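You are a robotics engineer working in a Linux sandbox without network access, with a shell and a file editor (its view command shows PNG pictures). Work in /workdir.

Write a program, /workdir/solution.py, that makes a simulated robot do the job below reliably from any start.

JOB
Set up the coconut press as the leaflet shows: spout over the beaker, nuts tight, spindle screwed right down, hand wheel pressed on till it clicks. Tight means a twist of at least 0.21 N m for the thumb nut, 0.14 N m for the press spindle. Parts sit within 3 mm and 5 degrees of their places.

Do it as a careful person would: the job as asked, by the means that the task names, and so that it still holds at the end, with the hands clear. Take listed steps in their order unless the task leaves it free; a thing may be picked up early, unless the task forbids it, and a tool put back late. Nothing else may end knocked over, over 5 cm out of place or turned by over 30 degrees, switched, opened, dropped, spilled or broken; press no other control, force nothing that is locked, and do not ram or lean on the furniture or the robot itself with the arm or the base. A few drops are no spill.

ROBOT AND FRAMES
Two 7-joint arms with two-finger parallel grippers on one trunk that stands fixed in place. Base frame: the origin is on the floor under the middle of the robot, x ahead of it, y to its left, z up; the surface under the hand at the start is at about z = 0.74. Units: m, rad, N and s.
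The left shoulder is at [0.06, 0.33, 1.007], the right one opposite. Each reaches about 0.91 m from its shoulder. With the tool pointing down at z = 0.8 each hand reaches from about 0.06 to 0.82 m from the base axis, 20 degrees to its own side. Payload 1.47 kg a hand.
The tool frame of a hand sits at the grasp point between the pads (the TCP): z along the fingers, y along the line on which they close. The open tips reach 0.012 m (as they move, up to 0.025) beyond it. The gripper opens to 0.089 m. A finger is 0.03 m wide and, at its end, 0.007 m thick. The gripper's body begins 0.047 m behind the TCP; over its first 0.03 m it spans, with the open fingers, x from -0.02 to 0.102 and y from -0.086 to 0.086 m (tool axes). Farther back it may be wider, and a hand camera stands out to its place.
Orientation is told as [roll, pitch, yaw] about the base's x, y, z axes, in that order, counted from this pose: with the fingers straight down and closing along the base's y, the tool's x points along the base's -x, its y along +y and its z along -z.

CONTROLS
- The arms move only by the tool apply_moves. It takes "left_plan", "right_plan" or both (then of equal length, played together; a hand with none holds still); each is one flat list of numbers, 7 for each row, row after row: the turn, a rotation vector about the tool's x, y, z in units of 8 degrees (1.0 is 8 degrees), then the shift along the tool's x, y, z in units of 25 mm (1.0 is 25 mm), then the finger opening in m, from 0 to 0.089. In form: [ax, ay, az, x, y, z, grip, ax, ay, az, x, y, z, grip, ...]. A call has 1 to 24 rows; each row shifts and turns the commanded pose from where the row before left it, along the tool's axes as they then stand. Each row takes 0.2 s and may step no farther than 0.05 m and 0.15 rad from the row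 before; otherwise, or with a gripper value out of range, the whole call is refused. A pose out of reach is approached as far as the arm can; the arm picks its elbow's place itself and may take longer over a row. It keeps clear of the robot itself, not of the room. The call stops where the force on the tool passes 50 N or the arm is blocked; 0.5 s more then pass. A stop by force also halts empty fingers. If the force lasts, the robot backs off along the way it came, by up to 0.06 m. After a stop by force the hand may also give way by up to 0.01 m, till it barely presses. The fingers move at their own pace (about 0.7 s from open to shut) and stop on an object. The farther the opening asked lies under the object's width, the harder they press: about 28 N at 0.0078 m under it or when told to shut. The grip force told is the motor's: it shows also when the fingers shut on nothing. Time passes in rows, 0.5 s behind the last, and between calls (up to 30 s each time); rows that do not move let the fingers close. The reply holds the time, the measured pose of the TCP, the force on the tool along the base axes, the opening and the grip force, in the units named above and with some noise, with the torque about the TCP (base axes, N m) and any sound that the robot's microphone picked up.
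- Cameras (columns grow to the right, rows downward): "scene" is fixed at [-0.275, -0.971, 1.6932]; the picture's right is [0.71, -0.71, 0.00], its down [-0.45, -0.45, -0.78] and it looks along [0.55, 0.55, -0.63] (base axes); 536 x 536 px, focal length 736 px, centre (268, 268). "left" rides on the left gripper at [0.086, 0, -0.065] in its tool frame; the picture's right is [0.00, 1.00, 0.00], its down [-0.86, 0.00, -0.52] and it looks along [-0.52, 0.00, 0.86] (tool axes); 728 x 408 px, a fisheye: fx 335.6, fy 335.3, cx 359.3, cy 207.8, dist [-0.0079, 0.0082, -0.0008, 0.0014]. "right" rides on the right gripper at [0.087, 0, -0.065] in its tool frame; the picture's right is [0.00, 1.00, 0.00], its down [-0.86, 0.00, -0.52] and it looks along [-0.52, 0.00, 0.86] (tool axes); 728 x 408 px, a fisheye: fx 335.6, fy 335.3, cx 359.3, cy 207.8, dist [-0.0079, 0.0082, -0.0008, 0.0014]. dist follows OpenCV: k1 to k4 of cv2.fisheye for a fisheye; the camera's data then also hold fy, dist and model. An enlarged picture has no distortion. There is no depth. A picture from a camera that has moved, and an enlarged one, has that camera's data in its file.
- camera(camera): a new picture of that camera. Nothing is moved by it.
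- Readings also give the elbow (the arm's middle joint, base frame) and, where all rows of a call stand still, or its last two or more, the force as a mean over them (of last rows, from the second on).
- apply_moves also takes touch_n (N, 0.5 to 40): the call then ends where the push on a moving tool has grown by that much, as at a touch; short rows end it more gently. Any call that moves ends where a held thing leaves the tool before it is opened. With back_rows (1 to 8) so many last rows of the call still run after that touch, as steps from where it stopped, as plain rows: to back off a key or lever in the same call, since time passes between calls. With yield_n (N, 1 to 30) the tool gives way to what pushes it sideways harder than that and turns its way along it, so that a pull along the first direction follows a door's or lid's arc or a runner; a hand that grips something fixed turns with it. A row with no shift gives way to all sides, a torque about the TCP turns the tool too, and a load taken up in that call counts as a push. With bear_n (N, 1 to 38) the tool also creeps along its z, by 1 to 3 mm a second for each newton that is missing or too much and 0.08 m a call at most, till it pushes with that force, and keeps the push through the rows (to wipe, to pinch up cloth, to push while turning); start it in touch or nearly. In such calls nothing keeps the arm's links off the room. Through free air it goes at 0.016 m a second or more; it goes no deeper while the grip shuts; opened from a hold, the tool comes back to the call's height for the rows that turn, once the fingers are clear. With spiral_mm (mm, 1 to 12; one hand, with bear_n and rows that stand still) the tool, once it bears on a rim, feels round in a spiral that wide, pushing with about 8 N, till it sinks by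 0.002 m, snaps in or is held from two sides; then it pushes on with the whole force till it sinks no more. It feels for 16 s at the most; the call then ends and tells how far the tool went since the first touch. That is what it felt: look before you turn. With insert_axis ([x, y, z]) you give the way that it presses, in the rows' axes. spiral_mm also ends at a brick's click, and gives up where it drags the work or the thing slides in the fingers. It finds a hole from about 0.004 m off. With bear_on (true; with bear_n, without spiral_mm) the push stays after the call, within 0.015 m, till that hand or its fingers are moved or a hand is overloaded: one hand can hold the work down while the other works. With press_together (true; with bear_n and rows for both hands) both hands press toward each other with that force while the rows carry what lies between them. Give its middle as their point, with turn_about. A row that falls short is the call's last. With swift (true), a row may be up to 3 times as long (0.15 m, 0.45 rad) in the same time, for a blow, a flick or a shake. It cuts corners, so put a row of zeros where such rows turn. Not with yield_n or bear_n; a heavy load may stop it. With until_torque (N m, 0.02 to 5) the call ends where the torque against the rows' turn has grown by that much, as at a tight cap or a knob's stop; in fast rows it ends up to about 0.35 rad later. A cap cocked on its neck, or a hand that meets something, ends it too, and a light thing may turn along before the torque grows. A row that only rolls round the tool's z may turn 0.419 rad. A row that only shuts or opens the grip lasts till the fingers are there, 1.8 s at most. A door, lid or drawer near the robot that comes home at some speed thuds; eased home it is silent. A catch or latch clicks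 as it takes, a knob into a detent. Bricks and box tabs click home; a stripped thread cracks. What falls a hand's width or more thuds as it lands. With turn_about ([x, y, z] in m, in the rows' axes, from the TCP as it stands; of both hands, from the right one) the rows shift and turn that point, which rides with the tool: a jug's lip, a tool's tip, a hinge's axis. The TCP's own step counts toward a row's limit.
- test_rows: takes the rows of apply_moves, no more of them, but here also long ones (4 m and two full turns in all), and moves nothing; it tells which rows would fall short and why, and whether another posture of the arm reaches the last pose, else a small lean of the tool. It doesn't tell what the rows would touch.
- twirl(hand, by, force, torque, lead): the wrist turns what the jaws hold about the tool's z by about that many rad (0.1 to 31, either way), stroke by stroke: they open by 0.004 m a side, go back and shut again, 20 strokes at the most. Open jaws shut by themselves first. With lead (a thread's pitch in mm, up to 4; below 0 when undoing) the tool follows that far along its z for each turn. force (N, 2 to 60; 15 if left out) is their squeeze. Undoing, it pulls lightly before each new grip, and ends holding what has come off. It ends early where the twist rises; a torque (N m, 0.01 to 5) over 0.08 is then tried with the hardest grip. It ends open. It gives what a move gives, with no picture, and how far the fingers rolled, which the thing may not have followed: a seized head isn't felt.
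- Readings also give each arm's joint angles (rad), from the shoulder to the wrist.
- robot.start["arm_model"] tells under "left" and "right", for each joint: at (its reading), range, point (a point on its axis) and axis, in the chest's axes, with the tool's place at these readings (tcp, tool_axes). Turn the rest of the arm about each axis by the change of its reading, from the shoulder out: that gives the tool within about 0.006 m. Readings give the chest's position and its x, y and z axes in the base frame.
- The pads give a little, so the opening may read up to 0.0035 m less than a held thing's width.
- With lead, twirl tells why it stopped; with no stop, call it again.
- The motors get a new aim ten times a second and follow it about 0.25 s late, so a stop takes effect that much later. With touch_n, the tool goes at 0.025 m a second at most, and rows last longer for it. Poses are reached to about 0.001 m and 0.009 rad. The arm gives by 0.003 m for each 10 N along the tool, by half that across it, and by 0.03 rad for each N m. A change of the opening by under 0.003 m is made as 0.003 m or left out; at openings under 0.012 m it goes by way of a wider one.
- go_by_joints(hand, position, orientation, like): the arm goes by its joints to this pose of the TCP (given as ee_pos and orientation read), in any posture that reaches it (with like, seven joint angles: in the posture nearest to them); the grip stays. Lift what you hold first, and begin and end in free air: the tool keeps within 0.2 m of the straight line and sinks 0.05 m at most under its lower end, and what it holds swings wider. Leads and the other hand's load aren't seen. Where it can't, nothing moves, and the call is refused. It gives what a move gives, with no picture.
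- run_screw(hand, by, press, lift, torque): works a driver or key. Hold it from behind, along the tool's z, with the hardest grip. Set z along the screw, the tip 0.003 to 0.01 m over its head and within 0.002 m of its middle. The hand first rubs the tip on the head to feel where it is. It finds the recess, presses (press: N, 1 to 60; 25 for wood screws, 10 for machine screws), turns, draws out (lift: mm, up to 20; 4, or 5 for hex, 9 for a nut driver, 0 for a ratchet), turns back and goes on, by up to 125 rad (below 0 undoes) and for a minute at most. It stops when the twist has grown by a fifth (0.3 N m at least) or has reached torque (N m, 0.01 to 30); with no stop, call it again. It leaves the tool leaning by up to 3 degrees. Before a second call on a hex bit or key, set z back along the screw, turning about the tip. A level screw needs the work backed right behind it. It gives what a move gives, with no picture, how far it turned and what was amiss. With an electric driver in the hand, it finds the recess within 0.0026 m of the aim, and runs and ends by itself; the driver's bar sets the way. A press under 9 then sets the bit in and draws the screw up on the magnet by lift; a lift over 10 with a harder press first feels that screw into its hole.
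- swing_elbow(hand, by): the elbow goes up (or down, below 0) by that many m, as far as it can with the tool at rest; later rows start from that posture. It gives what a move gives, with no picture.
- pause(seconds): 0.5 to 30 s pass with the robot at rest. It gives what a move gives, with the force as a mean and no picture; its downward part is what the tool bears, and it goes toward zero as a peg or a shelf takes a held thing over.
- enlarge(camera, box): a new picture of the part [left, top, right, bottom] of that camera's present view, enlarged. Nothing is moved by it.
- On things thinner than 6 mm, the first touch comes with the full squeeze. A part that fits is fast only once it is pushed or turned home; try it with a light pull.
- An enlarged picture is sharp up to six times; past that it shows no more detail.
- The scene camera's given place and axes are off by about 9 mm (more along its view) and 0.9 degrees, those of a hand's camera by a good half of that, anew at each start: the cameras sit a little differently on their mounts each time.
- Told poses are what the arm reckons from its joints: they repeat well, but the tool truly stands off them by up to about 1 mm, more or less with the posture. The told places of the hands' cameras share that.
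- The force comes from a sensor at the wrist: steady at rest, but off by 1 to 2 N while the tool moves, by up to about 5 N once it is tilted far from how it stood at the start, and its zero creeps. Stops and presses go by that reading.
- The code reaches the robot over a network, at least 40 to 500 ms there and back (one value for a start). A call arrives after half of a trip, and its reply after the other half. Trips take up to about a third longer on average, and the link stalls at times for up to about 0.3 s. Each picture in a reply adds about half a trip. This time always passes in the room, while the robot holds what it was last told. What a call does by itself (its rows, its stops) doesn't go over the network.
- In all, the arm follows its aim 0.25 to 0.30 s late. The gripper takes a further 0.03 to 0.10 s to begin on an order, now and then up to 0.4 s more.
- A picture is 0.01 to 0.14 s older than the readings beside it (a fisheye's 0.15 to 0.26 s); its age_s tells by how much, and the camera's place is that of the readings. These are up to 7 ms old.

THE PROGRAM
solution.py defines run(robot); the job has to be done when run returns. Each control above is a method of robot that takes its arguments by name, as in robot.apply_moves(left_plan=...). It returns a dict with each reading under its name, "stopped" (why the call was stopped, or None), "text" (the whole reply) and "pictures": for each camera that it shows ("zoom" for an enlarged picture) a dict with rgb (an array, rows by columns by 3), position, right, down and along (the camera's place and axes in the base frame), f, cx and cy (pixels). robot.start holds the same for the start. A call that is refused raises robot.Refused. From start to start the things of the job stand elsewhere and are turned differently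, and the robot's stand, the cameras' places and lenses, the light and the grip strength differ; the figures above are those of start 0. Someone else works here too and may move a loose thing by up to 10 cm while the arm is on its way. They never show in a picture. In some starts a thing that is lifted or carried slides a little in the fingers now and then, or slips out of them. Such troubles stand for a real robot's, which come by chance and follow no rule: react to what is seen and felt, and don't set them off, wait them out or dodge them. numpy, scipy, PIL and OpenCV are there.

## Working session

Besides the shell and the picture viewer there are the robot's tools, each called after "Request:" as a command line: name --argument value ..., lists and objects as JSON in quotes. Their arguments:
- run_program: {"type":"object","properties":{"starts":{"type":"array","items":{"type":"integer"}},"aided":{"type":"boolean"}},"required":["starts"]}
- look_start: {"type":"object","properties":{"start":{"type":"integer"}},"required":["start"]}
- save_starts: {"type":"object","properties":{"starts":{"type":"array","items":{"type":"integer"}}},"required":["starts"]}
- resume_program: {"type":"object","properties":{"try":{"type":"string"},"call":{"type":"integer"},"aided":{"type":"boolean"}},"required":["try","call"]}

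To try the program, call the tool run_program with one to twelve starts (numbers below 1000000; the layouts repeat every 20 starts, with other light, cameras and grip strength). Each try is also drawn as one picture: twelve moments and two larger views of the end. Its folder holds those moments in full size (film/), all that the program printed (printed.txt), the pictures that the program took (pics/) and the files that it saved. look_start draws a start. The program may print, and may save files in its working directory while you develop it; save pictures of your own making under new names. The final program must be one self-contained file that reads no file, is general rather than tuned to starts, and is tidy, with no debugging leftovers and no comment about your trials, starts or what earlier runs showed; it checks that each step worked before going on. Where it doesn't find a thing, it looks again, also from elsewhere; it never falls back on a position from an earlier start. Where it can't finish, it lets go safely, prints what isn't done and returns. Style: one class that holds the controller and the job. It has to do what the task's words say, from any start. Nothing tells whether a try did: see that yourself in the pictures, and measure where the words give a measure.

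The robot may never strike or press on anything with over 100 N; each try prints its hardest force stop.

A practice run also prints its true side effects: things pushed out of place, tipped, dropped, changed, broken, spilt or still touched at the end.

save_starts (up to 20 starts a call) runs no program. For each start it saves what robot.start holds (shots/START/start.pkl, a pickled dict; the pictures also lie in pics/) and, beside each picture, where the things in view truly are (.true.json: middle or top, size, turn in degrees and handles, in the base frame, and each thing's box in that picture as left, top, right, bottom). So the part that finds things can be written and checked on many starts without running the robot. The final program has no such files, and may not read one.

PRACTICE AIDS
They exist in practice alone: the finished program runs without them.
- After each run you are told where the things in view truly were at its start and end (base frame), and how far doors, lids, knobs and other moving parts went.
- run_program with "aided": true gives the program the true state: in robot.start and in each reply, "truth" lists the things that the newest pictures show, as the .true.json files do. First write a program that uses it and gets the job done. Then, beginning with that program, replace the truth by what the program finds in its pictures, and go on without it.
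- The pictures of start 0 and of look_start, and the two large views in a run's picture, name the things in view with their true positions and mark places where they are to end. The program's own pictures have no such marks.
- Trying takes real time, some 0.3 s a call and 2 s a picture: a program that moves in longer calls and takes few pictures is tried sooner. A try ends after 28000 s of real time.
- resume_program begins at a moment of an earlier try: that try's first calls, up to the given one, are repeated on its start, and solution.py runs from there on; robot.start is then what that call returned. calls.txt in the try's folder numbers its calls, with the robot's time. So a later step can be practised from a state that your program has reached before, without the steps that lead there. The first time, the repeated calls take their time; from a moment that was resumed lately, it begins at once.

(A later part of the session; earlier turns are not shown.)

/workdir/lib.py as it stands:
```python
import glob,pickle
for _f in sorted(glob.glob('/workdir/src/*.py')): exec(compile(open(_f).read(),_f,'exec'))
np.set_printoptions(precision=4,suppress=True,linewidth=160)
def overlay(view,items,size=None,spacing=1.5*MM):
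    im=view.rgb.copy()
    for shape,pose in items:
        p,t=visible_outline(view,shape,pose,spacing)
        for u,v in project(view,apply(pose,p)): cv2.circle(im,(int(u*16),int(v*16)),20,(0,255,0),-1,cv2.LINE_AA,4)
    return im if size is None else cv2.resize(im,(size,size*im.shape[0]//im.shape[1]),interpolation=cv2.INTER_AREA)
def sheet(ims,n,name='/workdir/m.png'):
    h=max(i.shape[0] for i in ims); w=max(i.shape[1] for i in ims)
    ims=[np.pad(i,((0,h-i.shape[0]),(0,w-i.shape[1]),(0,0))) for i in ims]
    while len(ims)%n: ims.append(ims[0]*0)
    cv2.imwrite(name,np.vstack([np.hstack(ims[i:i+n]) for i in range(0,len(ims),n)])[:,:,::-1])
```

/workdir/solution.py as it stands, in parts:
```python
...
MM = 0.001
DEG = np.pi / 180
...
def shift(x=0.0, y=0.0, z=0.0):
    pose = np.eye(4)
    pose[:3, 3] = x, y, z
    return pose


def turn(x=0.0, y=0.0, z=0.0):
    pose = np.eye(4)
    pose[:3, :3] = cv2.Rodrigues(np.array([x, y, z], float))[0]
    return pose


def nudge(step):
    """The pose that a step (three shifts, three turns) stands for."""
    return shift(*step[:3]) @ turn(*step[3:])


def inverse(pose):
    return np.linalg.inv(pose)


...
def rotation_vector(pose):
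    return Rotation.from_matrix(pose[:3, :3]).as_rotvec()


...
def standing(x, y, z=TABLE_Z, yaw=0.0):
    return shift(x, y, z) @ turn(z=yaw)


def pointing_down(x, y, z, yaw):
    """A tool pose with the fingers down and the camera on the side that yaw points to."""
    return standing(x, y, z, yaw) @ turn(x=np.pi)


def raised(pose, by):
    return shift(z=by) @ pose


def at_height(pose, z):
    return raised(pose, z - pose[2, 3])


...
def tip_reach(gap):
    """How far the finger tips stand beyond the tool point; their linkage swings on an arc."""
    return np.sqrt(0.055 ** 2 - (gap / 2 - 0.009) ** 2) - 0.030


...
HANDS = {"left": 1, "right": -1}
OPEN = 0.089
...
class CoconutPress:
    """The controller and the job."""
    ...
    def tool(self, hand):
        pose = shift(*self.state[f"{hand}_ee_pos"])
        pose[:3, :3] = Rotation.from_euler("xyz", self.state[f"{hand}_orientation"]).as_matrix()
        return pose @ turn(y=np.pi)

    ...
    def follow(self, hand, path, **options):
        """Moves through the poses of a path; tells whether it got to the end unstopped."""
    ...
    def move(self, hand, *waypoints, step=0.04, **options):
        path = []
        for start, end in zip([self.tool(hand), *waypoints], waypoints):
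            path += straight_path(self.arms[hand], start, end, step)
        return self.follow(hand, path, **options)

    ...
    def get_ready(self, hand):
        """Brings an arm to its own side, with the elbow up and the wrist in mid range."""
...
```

Request:
run_program --starts '[0,2,3,5,9,12,16,17]' --aided true

```text
start 0: the program ran to its end; ended at 101 s after 58 calls; force stops 0; side effects: none; picture: runs/006_start0/film.png
truly, at the start (base frame, m): coconut press base middle [0.378, -0.11, 0.838], turned -42.0 degrees; milk beaker middle [0.292, 0.132, 0.76], turned -101.0 degrees; spout pan middle [0.455, 0.108, 0.753], turned -96.0 degrees; press basket middle [0.547, 0.294, 0.771], turned 39.0 degrees; grated coconut cake middle [0.375, 0.289, 0.768], turned -73.0 degrees; pressing plate middle [0.295, -0.317, 0.759], turned 149.0 degrees; cross bar middle [0.575, -0.464, 0.75], turned 68.0 degrees; thumb nut middle [0.313, -0.442, 0.748], turned 169.0 degrees; thumb nut middle [0.407, -0.4, 0.748], turned 8.0 degrees; press spindle middle [0.421, -0.33, 0.756], turned -33.0 degrees; hand wheel middle [0.457, -0.57, 0.756], turned 25.0 degrees; leaflet middle [0.727, -0.06, 0.873], turned -86.0 degrees; spindle holder middle [0.431, -0.303, 0.755], turned -100.0 degrees
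truly, at the end (base frame, m): coconut press base middle [0.378, -0.11, 0.838], turned -42.0 degrees; milk beaker middle [0.292, 0.132, 0.76], turned -101.0 degrees; spout pan middle [0.455, 0.108, 0.753], turned -96.0 degrees; press basket middle [0.547, 0.294, 0.771], turned 39.0 degrees; grated coconut cake middle [0.375, 0.289, 0.768], turned -73.0 degrees; pressing plate middle [0.295, -0.317, 0.759], turned 149.0 degrees; cross bar middle [0.575, -0.464, 0.75], turned 68.0 degrees; thumb nut middle [0.313, -0.442, 0.748], turned 169.0 degrees; thumb nut middle [0.407, -0.4, 0.748], turned 8.0 degrees; press spindle middle [0.421, -0.33, 0.756], turned -33.0 degrees; hand wheel middle [0.457, -0.57, 0.756], turned 25.0 degrees; spindle holder middle [0.431, -0.303, 0.755], turned -100.0 degrees; coconut dish middle [0.375, 0.289, 0.745], turned -73.0 degrees
141.52912068367004

start 2: the program ran to its end; ended at 88 s after 58 calls; force stops 0; side effects: none; picture: runs/006_start2/film.png
truly, at the start (base frame, m): coconut press base middle [0.401, 0.006, 0.838], turned 104.0 degrees; milk beaker middle [0.331, 0.232, 0.76], turned -166.0 degrees; spout pan middle [0.505, 0.271, 0.753], turned -18.0 degrees; press basket middle [0.485, 0.445, 0.771], turned -172.0 degrees; grated coconut cake middle [0.339, 0.358, 0.768], turned -83.0 degrees; pressing plate middle [0.34, -0.312, 0.759], turned -170.0 degrees; cross bar middle [0.567, -0.134, 0.75], turned 93.0 degrees; thumb nut middle [0.248, -0.192, 0.748], turned -66.0 degrees; thumb nut middle [0.303, -0.446, 0.748], turned 24.0 degrees; press spindle middle [0.482, -0.205, 0.752], turned -76.0 degrees; hand wheel middle [0.454, -0.4, 0.756], turned -32.0 degrees; spindle holder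 middle [0.425, -0.21, 0.755], turned -90.0 degrees; coconut dish middle [0.339, 0.358, 0.745], turned -83.0 degrees; leaflet middle [0.728, 0.021, 0.873], turned -83.0 degrees
truly, at the end (base frame, m): coconut press base middle [0.401, 0.006, 0.838], turned 104.0 degrees; milk beaker middle [0.331, 0.232, 0.76], turned -166.0 degrees; spout pan middle [0.505, 0.271, 0.753], turned -18.0 degrees; press basket middle [0.485, 0.445, 0.771], turned -172.0 degrees; grated coconut cake middle [0.339, 0.358, 0.768], turned -83.0 degrees; pressing plate middle [0.34, -0.312, 0.759], turned -170.0 degrees; cross bar middle [0.567, -0.134, 0.75], turned 93.0 degrees; thumb nut middle [0.248, -0.192, 0.748], turned -66.0 degrees; thumb nut middle [0.303, -0.446, 0.748], turned 24.0 degrees; press spindle middle [0.482, -0.205, 0.752], turned -76.0 degrees; hand wheel middle [0.454, -0.4, 0.756], turned -32.0 degrees; coconut dish middle [0.339, 0.358, 0.745], turned -83.0 degrees
128.64348936080933

start 3: the program ran to its end; ended at 99 s after 58 calls; force stops 0; side effects: none; picture: runs/006_start3/film.png
truly, at the start (base frame, m): coconut press base middle [0.598, -0.03, 0.838], turned -180.0 degrees; milk beaker middle [0.378, 0.148, 0.76], turned 92.0 degrees; spout pan middle [0.568, 0.196, 0.753], turned 98.0 degrees; press basket middle [0.672, 0.443, 0.771], turned 109.0 degrees; grated coconut cake middle [0.525, 0.357, 0.768], turned -80.0 degrees; pressing plate middle [0.417, 0.015, 0.759], turned -124.0 degrees; cross bar middle [0.75, -0.375, 0.75], turned -147.0 degrees; thumb nut middle [0.463, -0.363, 0.748], turned 110.0 degrees; thumb nut middle [0.524, -0.458, 0.748], turned -48.0 degrees; press spindle middle [0.572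, -0.182, 0.752], turned 16.0 degrees; hand wheel middle [0.368, -0.182, 0.756], turned -41.0 degrees; spindle holder middle [0.525, -0.26, 0.755], turned -90.0 degrees; coconut dish middle [0.525, 0.357, 0.745], turned -80.0 degrees
truly, at the end (base frame, m): coconut press base middle [0.598, -0.03, 0.838], turned -180.0 degrees; milk beaker middle [0.378, 0.148, 0.76], turned 92.0 degrees; spout pan middle [0.568, 0.196, 0.753], turned 98.0 degrees; press basket middle [0.672, 0.443, 0.771], turned 109.0 degrees; grated coconut cake middle [0.525, 0.357, 0.768], turned -80.0 degrees; pressing plate middle [0.417, 0.015, 0.759], turned -124.0 degrees; cross bar middle [0.75, -0.375, 0.75], turned -147.0 degrees; thumb nut middle [0.463, -0.363, 0.748], turned 110.0 degrees; thumb nut middle [0.524, -0.458, 0.748], turned -48.0 degrees; press spindle middle [0.572, -0.182, 0.752], turned 16.0 degrees; hand wheel middle [0.368, -0.182, 0.756], turned -41.0 degrees; coconut dish middle [0.525, 0.357, 0.745], turned -80.0 degrees; spindle holder middle [0.525, -0.26, 0.755], turned -90.0 degrees
135.78330898284912

start 5: the program ran to its end; ended at 87 s after 58 calls; force stops 0; side effects: none; picture: runs/006_start5/film.png
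truly, at the start (base frame, m): coconut press base middle [0.55, 0.128, 0.838], turned 56.0 degrees; milk beaker middle [0.364, 0.026, 0.76], turned -134.0 degrees; spout pan middle [0.649, 0.346, 0.753], turned -88.0 degrees; press basket middle [0.677, 0.534, 0.771], turned 118.0 degrees; grated coconut cake middle [0.41, 0.448, 0.768], turned -63.0 degrees; pressing plate middle [0.392, -0.083, 0.759], turned -169.0 degrees; cross bar middle [0.729, -0.223, 0.75], turned -169.0 degrees; thumb nut middle [0.357, -0.186, 0.748], turned 175.0 degrees; thumb nut middle [0.435, -0.336, 0.748], turned -158.0 degrees; press spindle middle [0.595, -0.095, 0.752], turned 100.0 degrees; hand wheel middle [0.555, -0.309, 0.756], turned 38.0 degrees; spindle holder middle [0.525, -0.11, 0.755], turned -90.0 degrees; coconut dish middle [0.41, 0.448, 0.745], turned -63.0 degrees; leaflet middle [0.84, 0.219, 0.873], turned -90.0 degrees
truly, at the end (base frame, m): coconut press base middle [0.55, 0.128, 0.838], turned 56.0 degrees; milk beaker middle [0.364, 0.026, 0.76], turned -134.0 degrees; spout pan middle [0.649, 0.346, 0.753], turned -88.0 degrees; press basket middle [0.677, 0.534, 0.771], turned 118.0 degrees; grated coconut cake middle [0.41, 0.448, 0.768], turned -63.0 degrees; pressing plate middle [0.392, -0.083, 0.759], turned -169.0 degrees; cross bar middle [0.729, -0.223, 0.75], turned -169.0 degrees; thumb nut middle [0.357, -0.186, 0.748], turned 175.0 degrees; thumb nut middle [0.435, -0.336, 0.748], turned -158.0 degrees; press spindle middle [0.595, -0.095, 0.752], turned 100.0 degrees; hand wheel middle [0.555, -0.309, 0.756], turned 38.0 degrees; coconut dish middle [0.41, 0.448, 0.745], turned -63.0 degrees
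125.79104542732239

start 9: the program ran to its end; ended at 92 s after 58 calls; force stops 0; side effects: none; picture: runs/006_start9/film.png
truly, at the start (base frame, m): coconut press base middle [0.406, 0.087, 0.838], turned 87.0 degrees; milk beaker middle [0.366, 0.258, 0.76], turned -14.0 degrees; spout pan middle [0.584, 0.323, 0.753], turned -98.0 degrees; press basket middle [0.757, 0.391, 0.771], turned 138.0 degrees; grated coconut cake middle [0.435, 0.491, 0.768], turned -63.0 degrees; pressing plate middle [0.597, 0.084, 0.759], turned 141.0 degrees; cross bar middle [0.582, -0.282, 0.75], turned -81.0 degrees; thumb nut middle [0.465, -0.176, 0.748], turned -109.0 degrees; thumb nut middle [0.369, -0.253, 0.748], turned 151.0 degrees; press spindle middle [0.386, -0.095, 0.752], turned 107.0 degrees; hand wheel middle [0.474, -0.312, 0.756], turned -149.0 degrees; spindle holder middle [0.525, -0.11, 0.755], turned -90.0 degrees; coconut dish middle [0.435, 0.491, 0.745], turned -63.0 degrees
truly, at the end (base frame, m): coconut press base middle [0.406, 0.087, 0.838], turned 87.0 degrees; milk beaker middle [0.366, 0.258, 0.76], turned -14.0 degrees; spout pan middle [0.584, 0.323, 0.753], turned -98.0 degrees; press basket middle [0.757, 0.391, 0.771], turned 138.0 degrees; grated coconut cake middle [0.435, 0.491, 0.768], turned -63.0 degrees; pressing plate middle [0.597, 0.084, 0.759], turned 141.0 degrees; cross bar middle [0.582, -0.282, 0.75], turned -81.0 degrees; thumb nut middle [0.465, -0.176, 0.748], turned -109.0 degrees; thumb nut middle [0.369, -0.253, 0.748], turned 151.0 degrees; press spindle middle [0.386, -0.095, 0.752], turned 107.0 degrees; hand wheel middle [0.474, -0.312, 0.756], turned -149.0 degrees; coconut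 dish middle [0.435, 0.491, 0.745], turned -63.0 degrees
131.5110821723938

start 12: the program ran to its end; ended at 89 s after 58 calls; force stops 0; side effects: none; picture: runs/006_start12/film.png
truly, at the start (base frame, m): coconut press base middle [0.457, 0.026, 0.838], turned -10.0 degrees; milk beaker middle [0.399, 0.264, 0.76], turned 97.0 degrees; spout pan middle [0.558, 0.294, 0.753], turned -117.0 degrees; press basket middle [0.561, 0.47, 0.771], turned 47.0 degrees; grated coconut cake middle [0.376, 0.42, 0.768], turned -91.0 degrees; pressing plate middle [0.352, -0.176, 0.759], turned -90.0 degrees; cross bar middle [0.608, -0.293, 0.75], turned -63.0 degrees; thumb nut middle [0.365, -0.293, 0.748], turned 86.0 degrees; thumb nut middle [0.366, -0.4, 0.748], turned -33.0 degrees; press spindle middle [0.493, -0.171, 0.756], turned -70.0 degrees; hand wheel middle [0.499, -0.281, 0.756], turned -98.0 degrees; spindle holder middle [0.507, -0.146, 0.755], turned -84.0 degrees
truly, at the end (base frame, m): coconut press base middle [0.457, 0.026, 0.838], turned -10.0 degrees; milk beaker middle [0.399, 0.264, 0.76], turned 97.0 degrees; spout pan middle [0.558, 0.294, 0.753], turned -117.0 degrees; press basket middle [0.561, 0.47, 0.771], turned 47.0 degrees; grated coconut cake middle [0.376, 0.42, 0.768], turned -91.0 degrees; pressing plate middle [0.352, -0.176, 0.759], turned -90.0 degrees; cross bar middle [0.608, -0.293, 0.75], turned -63.0 degrees; thumb nut middle [0.365, -0.293, 0.748], turned 86.0 degrees; thumb nut middle [0.366, -0.4, 0.748], turned -33.0 degrees; press spindle middle [0.493, -0.171, 0.756], turned -70.0 degrees; hand wheel middle [0.499, -0.281, 0.756], turned -98.0 degrees; coconut dish middle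 [0.376, 0.42, 0.745], turned -91.0 degrees
131.7962610721588

start 16: the program ran to its end; ended at 104 s after 58 calls; force stops 0; side effects: none; picture: runs/006_start16/film.png
truly, at the start (base frame, m): coconut press base middle [0.599, 0.025, 0.838], turned -27.0 degrees; milk beaker middle [0.411, 0.14, 0.76], turned -97.0 degrees; spout pan middle [0.669, 0.246, 0.753], turned 180.0 degrees; press basket middle [0.713, 0.447, 0.771], turned 3.0 degrees; grated coconut cake middle [0.531, 0.254, 0.768], turned -84.0 degrees; pressing plate middle [0.403, -0.139, 0.759], turned -84.0 degrees; cross bar middle [0.776, -0.303, 0.75], turned -132.0 degrees; thumb nut middle [0.432, -0.319, 0.748], turned 79.0 degrees; thumb nut middle [0.519, -0.439, 0.748], turned 127.0 degrees; press spindle middle [0.619, -0.14, 0.752], turned 153.0 degrees; hand wheel middle [0.505, -0.299, 0.756], turned 38.0 degrees; spindle holder middle [0.575, -0.21, 0.755], turned -90.0 degrees; coconut dish middle [0.531, 0.254, 0.745], turned -84.0 degrees
truly, at the end (base frame, m): coconut press base middle [0.599, 0.025, 0.838], turned -27.0 degrees; milk beaker middle [0.411, 0.14, 0.76], turned -97.0 degrees; spout pan middle [0.669, 0.246, 0.753], turned 180.0 degrees; press basket middle [0.713, 0.447, 0.771], turned 3.0 degrees; grated coconut cake middle [0.531, 0.254, 0.768], turned -84.0 degrees; pressing plate middle [0.403, -0.139, 0.759], turned -84.0 degrees; cross bar middle [0.776, -0.303, 0.75], turned -132.0 degrees; thumb nut middle [0.432, -0.319, 0.748], turned 79.0 degrees; thumb nut middle [0.519, -0.439, 0.748], turned 127.0 degrees; press spindle middle [0.619, -0.14, 0.752], turned 153.0 degrees; hand wheel middle [0.505, -0.299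, 0.756], turned 38.0 degrees
147.52254223823547

start 17: the program ran to its end; ended at 96 s after 58 calls; force stops 0; side effects: none; picture: runs/006_start17/film.png
truly, at the start (base frame, m): coconut press base middle [0.491, -0.024, 0.838], turned -3.0 degrees; milk beaker middle [0.263, 0.104, 0.76], turned 144.0 degrees; spout pan middle [0.502, 0.186, 0.753], turned -95.0 degrees; press basket middle [0.567, 0.38, 0.771], turned -155.0 degrees; grated coconut cake middle [0.298, 0.243, 0.768], turned -93.0 degrees; pressing plate middle [0.257, -0.027, 0.759], turned -79.0 degrees; cross bar middle [0.571, -0.257, 0.75], turned 163.0 degrees; thumb nut middle [0.259, -0.382, 0.748], turned -45.0 degrees; thumb nut middle [0.427, -0.534, 0.748], turned 93.0 degrees; press spindle middle [0.393, -0.264, 0.753], turned 66.0 degrees; hand wheel middle [0.528, -0.433, 0.756], turned 139.0 degrees; spindle holder middle [0.418, -0.303, 0.755], turned -101.0 degrees; coconut dish middle [0.298, 0.243, 0.745], turned -93.0 degrees; leaflet middle [0.751, 0.032, 0.873], turned -86.0 degrees
truly, at the end (base frame, m): coconut press base middle [0.491, -0.024, 0.838], turned -3.0 degrees; milk beaker middle [0.263, 0.104, 0.76], turned 144.0 degrees; spout pan middle [0.502, 0.186, 0.753], turned -95.0 degrees; press basket middle [0.567, 0.38, 0.771], turned -155.0 degrees; grated coconut cake middle [0.298, 0.243, 0.768], turned -93.0 degrees; pressing plate middle [0.257, -0.027, 0.759], turned -79.0 degrees; cross bar middle [0.571, -0.257, 0.75], turned 163.0 degrees; thumb nut middle [0.259, -0.382, 0.748], turned -45.0 degrees; thumb nut middle [0.427, -0.534, 0.748], turned 93.0 degrees; press spindle middle [0.393, -0.264, 0.753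], turned 66.0 degrees; hand wheel middle [0.528, -0.433, 0.756], turned 139.0 degrees; spindle holder middle [0.418, -0.303, 0.755], turned -101.0 degrees; coconut dish middle [0.298, 0.243, 0.745], turned -93.0 degrees
134.21822333335876
```

```bash
cd /workdir; ls runs; cat runs/*start16/log.txt
```

```text
002_start1
003_start1
004_start1
005_start1
006_start0
006_start12
006_start16
006_start17
006_start2
006_start3
006_start5
006_start9
[-0.518, -0.417, -0.035, 2.15, -0.017, 1.408, 0.016] None
[-0.543, -0.421, -0.017, 2.154, -0.007, 1.408, 0.01] None
[-0.3  0.3  0.1] [-0.8  0.2 -0.2] [-0.55, 0.026, 0.103, 1.744, -0.002, 1.374, 1.124] [-0.45  0.03  0.    1.74  0.    1.37  1.13]
[ 0.7 -0.4 -0.4] [ 0.7 -0.3 -0.3] [-0.335, -0.141, 0.312, 1.922, 0.04, 1.351, 1.543] [ 0.   -0.13  0.    1.92  0.    1.35  1.57]
[0.7 0.3 1.2] [0.4 0.7 1.2] [-0.11, 0.033, 0.562, 1.738, -0.014, 1.375, 2.021] [0.45 0.03 0.   1.74 0.   1.37 2.02]
[0.17 0.52 0.2 ] [-0.03  0.42  0.4 ] [-0.03  0.42  0.3 ] None [0.017, 0.4, 0.59, 1.405, -0.223, 1.401, 2.71]
[ 0.49 -0.78  0.3 ] [-0.61  0.12 -0.3 ] [-0.51  0.12 -0.3 ] None [0.037, 0.681, 0.719, 1.037, -0.433, 1.557, 1.525]
[-0.01  0.03 -0.2 ] [ 0.19  0.23 -0.3 ] [ 0.19  0.23 -0.3 ] None [0.044, 0.831, 1.121, 1.004, -0.728, 1.658, -0.998]
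[-0.3   0.23  1.  ] [-0.1  -0.47 -0.4 ] [-0.2  -0.47 -0.3 ] None [-0.312, 0.82, 1.452, 1.354, -0.813, 1.635, -2.11]
[1.  0.2 0.2] [0.5 0.2 0. ] [-0.569, 0.031, 0.127, 1.738, -0.005, 1.375, 1.129] [-0.45  0.03  0.    1.74 -0.    1.37  1.13]
[-0.6  0.4 -0.9] [-0.4 -0.1 -0.8] [-0.356, -0.147, 0.328, 1.929, 0.052, 1.349, 1.529] [-0.   -0.13  0.    1.92 -0.    1.35  1.57]
[ 0.4 -0.1 -0.5] [ 0.3 -0.1 -0.5] [-0.127, 0.033, 0.585, 1.742, -0.021, 1.37, 2.03] [ 0.45  0.03  0.    1.74 -0.    1.37  2.02]
[-0.49  0.1   0.3 ] [ 0.21 -0.2  -1.  ] [ 0.31 -0.2  -1.  ] None [0.134, 0.517, 0.595, 1.246, -0.284, 1.457, 2.737]
[-0.08  0.65  0.1 ] [0.12 0.45 0.5 ] [0.02 0.55 0.3 ] None [0.105, 0.703, 0.747, 1.009, -0.459, 1.574, 1.536]
[-0.1  -0.87  0.1 ] [0.5  0.23 0.4 ] [0.4  0.23 0.4 ] None [0.117, 0.848, 1.136, 0.981, -0.75, 1.674, -0.998]
[-0.39  0.04 -0.2 ] [-0.29 -0.06 -0.1 ] [-0.39 -0.06 -0.2 ] None [-0.119, 0.878, 1.405, 1.196, -0.873, 1.688, -2.143]
```

```bash
cd /workdir; cat > dev_t.py <<'E'
import pickle,time
np.set_printoptions(precision=2,suppress=True,linewidth=200)
def run(robot):
    j=CoconutPress(robot); f=open('log.txt','w')
    for h in HANDS: j.get_ready(h)
    h='right'; arm=j.arms[h]
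    def rep(tag,P): print(tag,(j.tool(h)-P)[:3,3]*1000,rotation_vector(j.tool(h)@inverse(P))*1000,j.state[h+'_force'],j.state['stopped'] or '',j.state[h+'_joint angles'][:4],file=f,flush=True)
    P=pointing_down(0.5,-0.1,1.0,0.5)
    j.move(h,P); rep('big',P)
    for k in range(3): j.state=robot.apply_moves(right_plan=[0,0,0,0,0,0,OPEN]); rep('zero',P)
    for k in range(5): j.move(h,P); rep('corr',P)
    for k in range(4): j.state=robot.apply_moves(right_plan=[0,0,0,0.2/25,0,0,OPEN]); rep('0.2',P)
    for k in range(3): j.move(h,P,P,P,P); rep('corr+still',P)
    for k in range(5): P=raised(P,-0.003); j.move(h,P,step=0.001); rep('down3',P)
    for k in range(5): P=raised(P,-0.003); j.move(h,P,step=0.001,touch_n=5); rep('down3t',P)
    for k in range(4): P=raised(P,0.003); j.state=robot.apply_moves(right_plan=[0,0,0,0,0,-1/25,OPEN]*3); rep('up3rel',P)
    j.state=robot.swing_elbow(hand=h,by=0.2); rep('elbow',P)
    P=pointing_down(0.47,-0.47,1.0,0.5); arm.grip=0.0
    j.move(h,P,at_height(P,0.785))
    for st in (0.005,0.002,0.001):
        j.move(h,at_height(P,0.755),step=st,touch_n=4); rep('touch',at_height(P,0.74+tip_reach(0)))
        j.state=robot.pause(seconds=1); rep('pause',at_height(P,0.74+tip_reach(0)))
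        j.move(h,at_height(P,0.775))
    j.follow(h,[j.tool(h)]*15,bear_n=10); rep('bear',at_height(P,0.74+tip_reach(0))); print({k:v for k,v in j.state.items() if k[:4] not in('left','ches','text','trut')},file=f)
    j.move(h,at_height(P,1.03))
    B=standing(.5281,.0368,yaw=-84*DEG)
    Q=B@shift(0.115,-0.09,0.004+tip_reach(0))@turn(z=np.pi/2)@turn(x=np.pi)@turn(z=np.pi/2)@shift(x=0.01)
    j.move(h,at_height(Q,1.03)); j.move(h,Q,touch_n=5); rep('beside',Q)
    j.move(h,Q@shift(x=-0.025),touch_n=35); rep('push',Q)
    j.move(h,Q,at_height(Q,1.03)); robot.camera(camera='scene')
E
cat src/*.py dev_t.py > solution.py
```

```text
(no output)
```

Request:
run_program --starts '[1]' --aided true

```text
start 1: the program ran to its end; ended at 99 s after 52 calls; force stops 0; side effects: none; picture: runs/007_start1/film.png
truly, at the start (base frame, m): coconut press base middle [0.497, 0.034, 0.838], turned -84.0 degrees; milk beaker middle [0.295, 0.129, 0.76], turned 32.0 degrees; spout pan middle [0.477, 0.237, 0.753], turned -70.0 degrees; press basket middle [0.525, 0.417, 0.771], turned -145.0 degrees; grated coconut cake middle [0.326, 0.392, 0.768], turned -93.0 degrees; pressing plate middle [0.302, -0.145, 0.759], turned 150.0 degrees; cross bar middle [0.548, -0.291, 0.75], turned 60.0 degrees; thumb nut middle [0.332, -0.252, 0.748], turned -173.0 degrees; thumb nut middle [0.307, -0.437, 0.748], turned 38.0 degrees; press spindle middle [0.33, -0.021, 0.752], turned -116.0 degrees; hand wheel middle [0.394, -0.33, 0.756], turned -144.0 degrees; spindle holder middle [0.425, -0.21, 0.755], turned -90.0 degrees; leaflet middle [0.736, -0.035, 0.873], turned -91.0 degrees
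truly, at the end (base frame, m): coconut press base middle [0.497, 0.034, 0.838], turned -84.0 degrees; milk beaker middle [0.295, 0.129, 0.76], turned 32.0 degrees; spout pan middle [0.477, 0.237, 0.753], turned -70.0 degrees; press basket middle [0.525, 0.417, 0.771], turned -145.0 degrees; grated coconut cake middle [0.326, 0.392, 0.768], turned -93.0 degrees; pressing plate middle [0.302, -0.145, 0.759], turned 150.0 degrees; cross bar middle [0.548, -0.291, 0.75], turned 60.0 degrees; thumb nut middle [0.332, -0.252, 0.748], turned -173.0 degrees; thumb nut middle [0.307, -0.437, 0.748], turned 38.0 degrees; press spindle middle [0.33, -0.021, 0.752], turned -116.0 degrees; hand wheel middle [0.394, -0.33, 0.756], turned -144.0 degrees; spindle holder middle [0.425, -0.21, 0.755], turned -90.0 degrees; leaflet middle [0.736, -0.035, 0.873], turned -91.0 degrees; coconut dish middle [0.326, 0.392, 0.745], turned -93.0 degrees
```

```bash
cd /workdir; cat runs/007*/log.txt
```

```text
big [ 0.4 -1.3 -0.5] [-2.72  0.79  2.59] [0.1, -0.1, 0.0]  [-0.021, 0.08, 0.52, 1.864]
zero [-0.1  0.  -0.6] [-2.72  0.79  2.59] [0.0, -0.2, 0.0]  [-0.019, 0.08, 0.522, 1.864]
zero [ 0.  -0.1 -0.6] [-2.72  0.79  2.59] [0.1, -0.3, 0.0]  [-0.019, 0.08, 0.522, 1.864]
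zero [ 0.  -0.1 -0.6] [-2.72  0.79  2.59] [0.1, -0.1, 0.0]  [-0.019, 0.08, 0.522, 1.864]
corr [ 0.  -0.1 -0.6] [-2.72  0.79  2.59] [0.1, -0.2, -0.1]  [-0.019, 0.08, 0.522, 1.864]
corr [-0.3 -0.3  0.1] [ 1.58 -7.11 -5.41] [0.0, -0.3, 0.1]  [-0.021, 0.072, 0.52, 1.873]
corr [0.6 0.6 0.7] [5.18 5.12 2.59] [0.1, -0.3, 0.0]  [-0.021, 0.084, 0.52, 1.857]
corr [-0.6  0.3 -0.6] [-2.23 -0.08  2.59] [0.1, -0.1, 0.1]  [-0.019, 0.08, 0.52, 1.864]
corr [ 0.2 -0.6  0.7] [-2.23 -0.07 -6.41] [0.2, 0.0, 0.1]  [-0.019, 0.08, 0.518, 1.861]
0.2 [ 0.  -0.3  0.4] [-2.23 -0.07 -6.41] [0.0, -0.2, 0.1]  [-0.019, 0.08, 0.52, 1.862]
0.2 [0.8 0.3 0.5] [-2.23 -0.07 -6.41] [-0.1, -0.1, 0.1]  [-0.019, 0.084, 0.52, 1.857]
0.2 [0.8 0.3 0.6] [-2.23 -0.07 -6.41] [0.0, -0.3, 0.1]  [-0.019, 0.084, 0.52, 1.857]
0.2 [0.8 0.3 0.6] [-2.23 -0.07 -6.41] [0.4, 0.0, 0.2]  [-0.019, 0.084, 0.52, 1.857]
corr+still [-0.1 -0.5 -0.6] [-2.72  0.79  2.59] [0.1, -0.2, 0.0]  [-0.019, 0.08, 0.52, 1.864]
corr+still [0.1 0.8 0.4] [ 1.61 -7.1   2.59] [0.0, -0.2, 0.1]  [-0.019, 0.075, 0.52, 1.868]
corr+still [ 0.  -0.7 -0.3] [5.18 5.12 2.59] [0.1, -0.2, 0.0]  [-0.023, 0.08, 0.518, 1.862]
down3 [-0.2  0.1  0.5] [-2.71  0.81 -6.41] [0.1, -0.2, 0.2]  [-0.017, 0.082, 0.518, 1.866]
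down3 [-0.1  0.3 -0.7] [-3.68  2.55  2.6 ] [0.0, 0.0, 0.0]  [-0.017, 0.086, 0.518, 1.874]
down3 [0.1 0.  0.1] [ 0.65 -5.35  2.59] [0.1, 0.0, 0.2]  [-0.017, 0.08, 0.518, 1.89]
down3 [ 0.2  0.1 -0.3] [ 4.25  6.85 -6.42] [0.1, 0.1, 0.1]  [-0.019, 0.091, 0.517, 1.887]
down3 [-0.6 -0.6  0.5] [ 0.73 -7.58  2.58] [0.1, -0.1, 0.2]  [-0.017, 0.08, 0.517, 1.906]
down3t [0.3 0.5 0. ] [-3.59  0.31  2.6 ] [0.2, -0.2, 0.3]  [-0.014, 0.094, 0.518, 1.899]
down3t [ 0.4  0.4 -0.6] [ 3.44  4.14 -5.41] [0.3, 0.0, 0.2]  [-0.016, 0.098, 0.517, 1.906]
down3t [-0.5 -0.5  0.5] [-3.99 -1.05  2.59] [0.1, -0.1, 0.3]  [-0.016, 0.094, 0.517, 1.916]
down3t [ 0.8  0.2 -0.1] [-3.99 -1.05  2.59] [0.0, -0.1, 0.2]  [-0.014, 0.101, 0.517, 1.918]
down3t [-0.5  0.2  0.1] [ 5.27  2.86 -6.41] [0.1, -0.3, 0.0]  [-0.016, 0.099, 0.515, 1.927]
up3rel [-0.5  0.2 -0.7] [ 5.27  2.86 -6.41] [-0.1, -0.1, 0.2]  [-0.016, 0.098, 0.515, 1.923]
up3rel [-0.7  0.1 -0.5] [ 5.27  2.86 -6.41] [-0.2, 0.1, 0.1]  [-0.016, 0.094, 0.515, 1.918]
up3rel [-0.7  0.2 -0.5] [ 5.27  2.86 -6.41] [-0.1, -0.1, 0.2]  [-0.016, 0.093, 0.515, 1.911]
up3rel [-0.7  0.  -0.3] [ 5.27  2.86 -6.41] [-0.2, 0.0, 0.0]  [-0.016, 0.089, 0.515, 1.906]
elbow [-0.7  0.  -0.4] [ 5.27  2.86 -6.41] [0.0, 0.0, 0.0]  [-0.016, 0.089, 0.515, 1.906]
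touch [ 1.4  -0.1  -0.06] [-3.44 -4.14 -4.41] [0.0, 0.0, 0.0] stopped in row 6 (right hand): the force on the tool changed by as much as was asked; the commanded pose now lies on the row's line, as far along as the tool got [-0.41, 0.265, 0.079, 2.386]
pause [ 1.4  -0.1  -0.06] [-3.44 -4.14 -4.41] [0.1, -0.1, 0.5]  [-0.41, 0.265, 0.079, 2.386]
touch [ 0.3  -0.9  -0.06] [4.47 0.17 4.6 ] [0.0, -0.1, 0.3] stopped in row 8 (right hand): the force on the tool changed by as much as was asked; the commanded pose now lies on the row's line, as far along as the tool got [-0.419, 0.265, 0.082, 2.384]
pause [ 0.3  -0.8  -0.06] [4.47 0.17 4.6 ] [-0.3, -0.1, 0.0]  [-0.419, 0.265, 0.084, 2.384]
touch [-0.4   0.3  -0.06] [ 3.99  1.03 -4.41] [0.1, 0.1, 0.3] stopped in row 14 (right hand): the force on the tool changed by as much as was asked; the commanded pose now lies on the row's line, as far along as the tool got [-0.415, 0.264, 0.08, 2.386]
pause [-0.5   0.4  -0.06] [ 3.99  1.03 -4.41] [-0.1, 0.0, 0.1]  [-0.415, 0.264, 0.082, 2.388]
bear [-0.1   0.   -0.06] [-4.38 -2.41  4.59] [-4.0, 1.5, 9.6]  [-0.41, 0.264, 0.077, 2.388]
{'stopped': None, 'time_s': 76.1, 'right_ee_pos': [0.4699, -0.47, 0.7642], 'right_orientation': [0.005, 0.0, -2.637], 'right_force': [-4.0, 1.5, 9.6], 'right_mean force': [-3.4, 1.2, 8.43], 'right_moment': [0.02, 0.12, 0.02], 'right_finger_gap': 0.0, 'right_finger_force': 23.0, 'right_joint angles': [-0.41, 0.264, 0.077, 2.388, -0.051, 0.487, -0.796], 'right_elbow': [0.178, -0.377, 1.2757], "right joints allow a turn about the tool's z of": [4.712, -2.967], 'pictures': {}}
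beside [0.94 1.12 0.84] [2.56 4.29 0.49] [0.0, 0.2, 0.0]  [-0.161, 0.403, 0.681, 2.276]
push [-0.36 10.42  0.34] [-16.22   1.38  -8.54] [-1.7, -23.5, 8.2]  [-0.108, 0.414, 0.656, 2.251]
```

```bash
cd /workdir; cat > dev_t.py <<'E'
import pickle,time
np.set_printoptions(precision=2,suppress=True,linewidth=200)
def run(robot):
    j=CoconutPress(robot); f=open('log.txt','w')
    h='right'; arm=j.arms[h]
    j.state=robot.go_by_joints(hand=h,position=[0.45,-0.33,1.0],orientation=[0,0,np.pi],like=[0,0,0,1.5,0,1.5,0])
    j.state=robot.pause(seconds=1)
    A=P0=pointing_down(.45,-.33,1.0,0)
    def do(rows,**k):
        nonlocal A
        plan=[]
        for r in rows:
            r=np.array(r)*MM; A=A@nudge(r); plan+=[*r[3:]/8/DEG,*r[:3]/.025,OPEN]
        robot.apply_moves(right_plan=[float(x) for x in plan],**k); j.state=robot.pause(seconds=1)
        T=j.tool(h)
        print(rows[0],len(rows),k or '','aim',(inverse(P0)@A)[:3,3]*1000,'is',(inverse(P0)@T)[:3,3]*1000,'rot',rotation_vector(inverse(P0)@A)*1000,rotation_vector(inverse(P0)@T)*1000,file=f,flush=True)
    do([[0]*6])
    for x in (5.3,5.3,5.3,-10.45,1.3,0.3,0.3): do([[x,0,0,0,0,0]])
    do([[0,2.35,1.1,0,0,0]]*4)
    do([[0,0.1,1.1,0,0,0]]*4)
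    do([[0,0.1,1.1,0,0,0]]*4,touch_n=5)
    for x in (50,50,-84,13,3,3): do([[0,0,0,0,0,x]])
    do([[0,0,0,22,0,0]]);do([[0,0,0,-22,13,0]]);do([[0,0,0,0,-13,-35]])
    do([[3.3,0,0,0,0,0],[-3,0,0,0,0,0]])
    do([[0.3,0,0,0,0,0]],yield_n=5)
    do([[0.3,0,2,0,0,0]],yield_n=5)
    do([[0,0,0,0,0,100]],turn_about=[0.004,0,0])
E
cat src/*.py dev_t.py > solution.py
```

```text
(no output)
```

Request:
run_program --starts '[1]' --aided true

```text
start 1: the program ran to its end; ended at 70 s after 50 calls; force stops 0; side effects: none; picture: runs/008_start1/film.png
truly, at the start (base frame, m): coconut press base middle [0.497, 0.034, 0.838], turned -84.0 degrees; milk beaker middle [0.295, 0.129, 0.76], turned 32.0 degrees; spout pan middle [0.477, 0.237, 0.753], turned -70.0 degrees; press basket middle [0.525, 0.417, 0.771], turned -145.0 degrees; grated coconut cake middle [0.326, 0.392, 0.768], turned -93.0 degrees; pressing plate middle [0.302, -0.145, 0.759], turned 150.0 degrees; cross bar middle [0.548, -0.291, 0.75], turned 60.0 degrees; thumb nut middle [0.332, -0.252, 0.748], turned -173.0 degrees; thumb nut middle [0.307, -0.437, 0.748], turned 38.0 degrees; press spindle middle [0.33, -0.021, 0.752], turned -116.0 degrees; hand wheel middle [0.394, -0.33, 0.756], turned -144.0 degrees; spindle holder middle [0.425, -0.21, 0.755], turned -90.0 degrees; leaflet middle [0.736, -0.035, 0.873], turned -91.0 degrees
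truly, at the end (base frame, m): coconut press base middle [0.497, 0.034, 0.838], turned -84.0 degrees; milk beaker middle [0.295, 0.129, 0.76], turned 32.0 degrees; spout pan middle [0.477, 0.237, 0.753], turned -70.0 degrees; press basket middle [0.525, 0.417, 0.771], turned -145.0 degrees; grated coconut cake middle [0.326, 0.392, 0.768], turned -93.0 degrees; pressing plate middle [0.302, -0.145, 0.759], turned 150.0 degrees; cross bar middle [0.548, -0.291, 0.75], turned 60.0 degrees; thumb nut middle [0.332, -0.252, 0.748], turned -173.0 degrees; thumb nut middle [0.307, -0.437, 0.748], turned 38.0 degrees; press spindle middle [0.33, -0.021, 0.752], turned -116.0 degrees; hand wheel middle [0.394, -0.33, 0.756], turned -144.0 degrees; spindle holder middle [0.425, -0.21, 0.755], turned -90.0 degrees; leaflet middle [0.736, -0.035, 0.873], turned -91.0 degrees
```

```bash
cd /workdir; cat runs/008*/log.txt
```

```text
[0, 0, 0, 0, 0, 0] 1  aim [0. 0. 0.] is [-0.2 -0.3 -0.1] rot [0. 0. 0.] [-2.   -0.    0.59]
[5.3, 0, 0, 0, 0, 0] 1  aim [5.3 0.  0. ] is [ 5.4  0.  -0.3] rot [0. 0. 0.] [-2.   -0.    0.59]
[5.3, 0, 0, 0, 0, 0] 1  aim [10.6  0.   0. ] is [10.4 -0.1  0. ] rot [0. 0. 0.] [-2.   -2.    0.59]
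[5.3, 0, 0, 0, 0, 0] 1  aim [15.9  0.   0. ] is [15.7 -0.2 -0.3] rot [0. 0. 0.] [-2.   -2.    0.59]
[-10.45, 0, 0, 0, 0, 0] 1  aim [5.45 0.   0.  ] is [5.6 0.1 0.7] rot [0. 0. 0.] [-2.   -2.    0.59]
[1.3, 0, 0, 0, 0, 0] 1  aim [6.75 0.   0.  ] is [ 6.5 -0.5 -0.4] rot [0. 0. 0.] [-2.   -2.    0.59]
[0.3, 0, 0, 0, 0, 0] 1  aim [7.05 0.   0.  ] is [ 6.5 -0.5 -0.4] rot [0. 0. 0.] [-2.   -0.    0.59]
[0.3, 0, 0, 0, 0, 0] 1  aim [7.35 0.   0.  ] is [ 7.9  0.1 -0.3] rot [0. 0. 0.] [-2.   -2.    0.59]
[0, 2.35, 1.1, 0, 0, 0] 4  aim [7.35 9.4  4.4 ] is [7.5 9.6 4.6] rot [0. 0. 0.] [-2.   -2.    0.59]
[0, 0.1, 1.1, 0, 0, 0] 4  aim [7.35 9.8  8.8 ] is [ 7.  10.1  8.8] rot [0. 0. 0.] [-2.   -2.    0.59]
[0, 0.1, 1.1, 0, 0, 0] 4 {'touch_n': 5} aim [ 7.35 10.2  13.2 ] is [ 7.2  9.9 13.2] rot [0. 0. 0.] [-2.   -2.    0.59]
[0, 0, 0, 0, 0, 50] 1  aim [ 7.35 10.2  13.2 ] is [ 7.2  9.9 13.2] rot [ 0.  0. 50.] [-1.95 -2.05 46.59]
[0, 0, 0, 0, 0, 50] 1  aim [ 7.35 10.2  13.2 ] is [ 7.2  9.9 13.2] rot [ -0.   0. 100.] [-1.9  -2.1  97.59]
[0, 0, 0, 0, 0, -84] 1  aim [ 7.35 10.2  13.2 ] is [ 7.2  9.9 13.2] rot [ 0. -0. 16.] [-1.98 -2.02 15.59]
[0, 0, 0, 0, 0, 13] 1  aim [ 7.35 10.2  13.2 ] is [ 7.2  9.9 13.2] rot [-0.  0. 29.] [-1.99 -1.03 27.59]
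[0, 0, 0, 0, 0, 3] 1  aim [ 7.35 10.2  13.2 ] is [ 7.2  9.9 13.3] rot [-0.  0. 32.] [-1.99 -1.03 27.59]
[0, 0, 0, 0, 0, 3] 1  aim [ 7.35 10.2  13.2 ] is [ 7.2  9.9 13.3] rot [-0. -0. 35.] [-1.98 -1.04 36.59]
[0, 0, 0, 22, 0, 0] 1  aim [ 7.35 10.2  13.2 ] is [ 7.2 10.1 13.3] rot [22.    0.38 35.  ] [17.03 -1.69 36.61]
[0, 0, 0, -22, 13, 0] 1  aim [ 7.35 10.2  13.2 ] is [ 7.2 10.1 13.4] rot [-0.23 13.   35.14] [ 1.8  11.04 36.58]
[0, 0, 0, 0, -13, -35] 1  aim [ 7.35 10.2  13.2 ] is [ 7.3 10.1 13.4] rot [-0.23 -0.01  0.14] [-3.    3.   -1.59]
[3.3, 0, 0, 0, 0, 0] 2  aim [ 7.65 10.2  13.2 ] is [ 7.8  9.9 13.4] rot [-0.23 -0.01  0.14] [-3.    3.   -1.59]
[0.3, 0, 0, 0, 0, 0] 1 {'yield_n': 5} aim [ 7.95 10.2  13.2 ] is [ 7.8  9.9 13.4] rot [-0.23 -0.01  0.14] [-3.    3.   -1.59]
[0.3, 0, 2, 0, 0, 0] 1 {'yield_n': 5} aim [ 8.25 10.2  15.2 ] is [ 8.4 10.9 15.4] rot [-0.23 -0.01  0.14] [-3.    3.   -1.59]
[0, 0, 0, 0, 0, 100] 1 {'turn_about': [0.004, 0, 0]} aim [ 8.25 10.2  15.2 ] is [ 7.9  9.7 15.7] rot [ -0.23   0.   100.14] [-4.09  1.8  97.6 ]
```

```bash
cd /workdir; cat > t.py <<'E'
from lib import *
ims=[]
for s in (0,3,16):
    d=pickle.load(open(f'runs/006_start{s}/log.pkl','rb'))
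    ims+=[cv2.resize(l['pic']['rgb'],None,fx=.8,fy=.8,interpolation=cv2.INTER_AREA) for l in d['log'] if l['tag']=='survey']
sheet(ims,3)
for s in range(20):
    d=pickle.load(open(f'shots/{s}/start.pkl','rb')); p=d['pictures']['left']; print(p['rgb'].shape,p['f'],p['cx'],p['cy'],p.get('model'),end=' | ')
E
python3 t.py
```

```text
(408, 728, 3) 335.6 359.3 207.8 fisheye | (408, 728, 3) 335.6 359.3 207.8 fisheye | (408, 728, 3) 335.6 359.3 207.8 fisheye | (408, 728, 3) 335.6 359.3 207.8 fisheye | (408, 728, 3) 335.6 359.3 207.8 fisheye | (408, 728, 3) 335.6 359.3 207.8 fisheye | (408, 728, 3) 335.6 359.3 207.8 fisheye | (408, 728, 3) 335.6 359.3 207.8 fisheye | (408, 728, 3) 335.6 359.3 207.8 fisheye | (408, 728, 3) 335.6 359.3 207.8 fisheye | (408, 728, 3) 335.6 359.3 207.8 fisheye | (408, 728, 3) 335.6 359.3 207.8 fisheye | (408, 728, 3) 335.6 359.3 207.8 fisheye | (408, 728, 3) 335.6 359.3 207.8 fisheye | (408, 728, 3) 335.6 359.3 207.8 fisheye | (408, 728, 3) 335.6 359.3 207.8 fisheye | (408, 728, 3) 335.6 359.3 207.8 fisheye | (408, 728, 3) 335.6 359.3 207.8 fisheye | (408, 728, 3) 335.6 359.3 207.8 fisheye | (408, 728, 3) 335.6 359.3 207.8 fisheye | 
```

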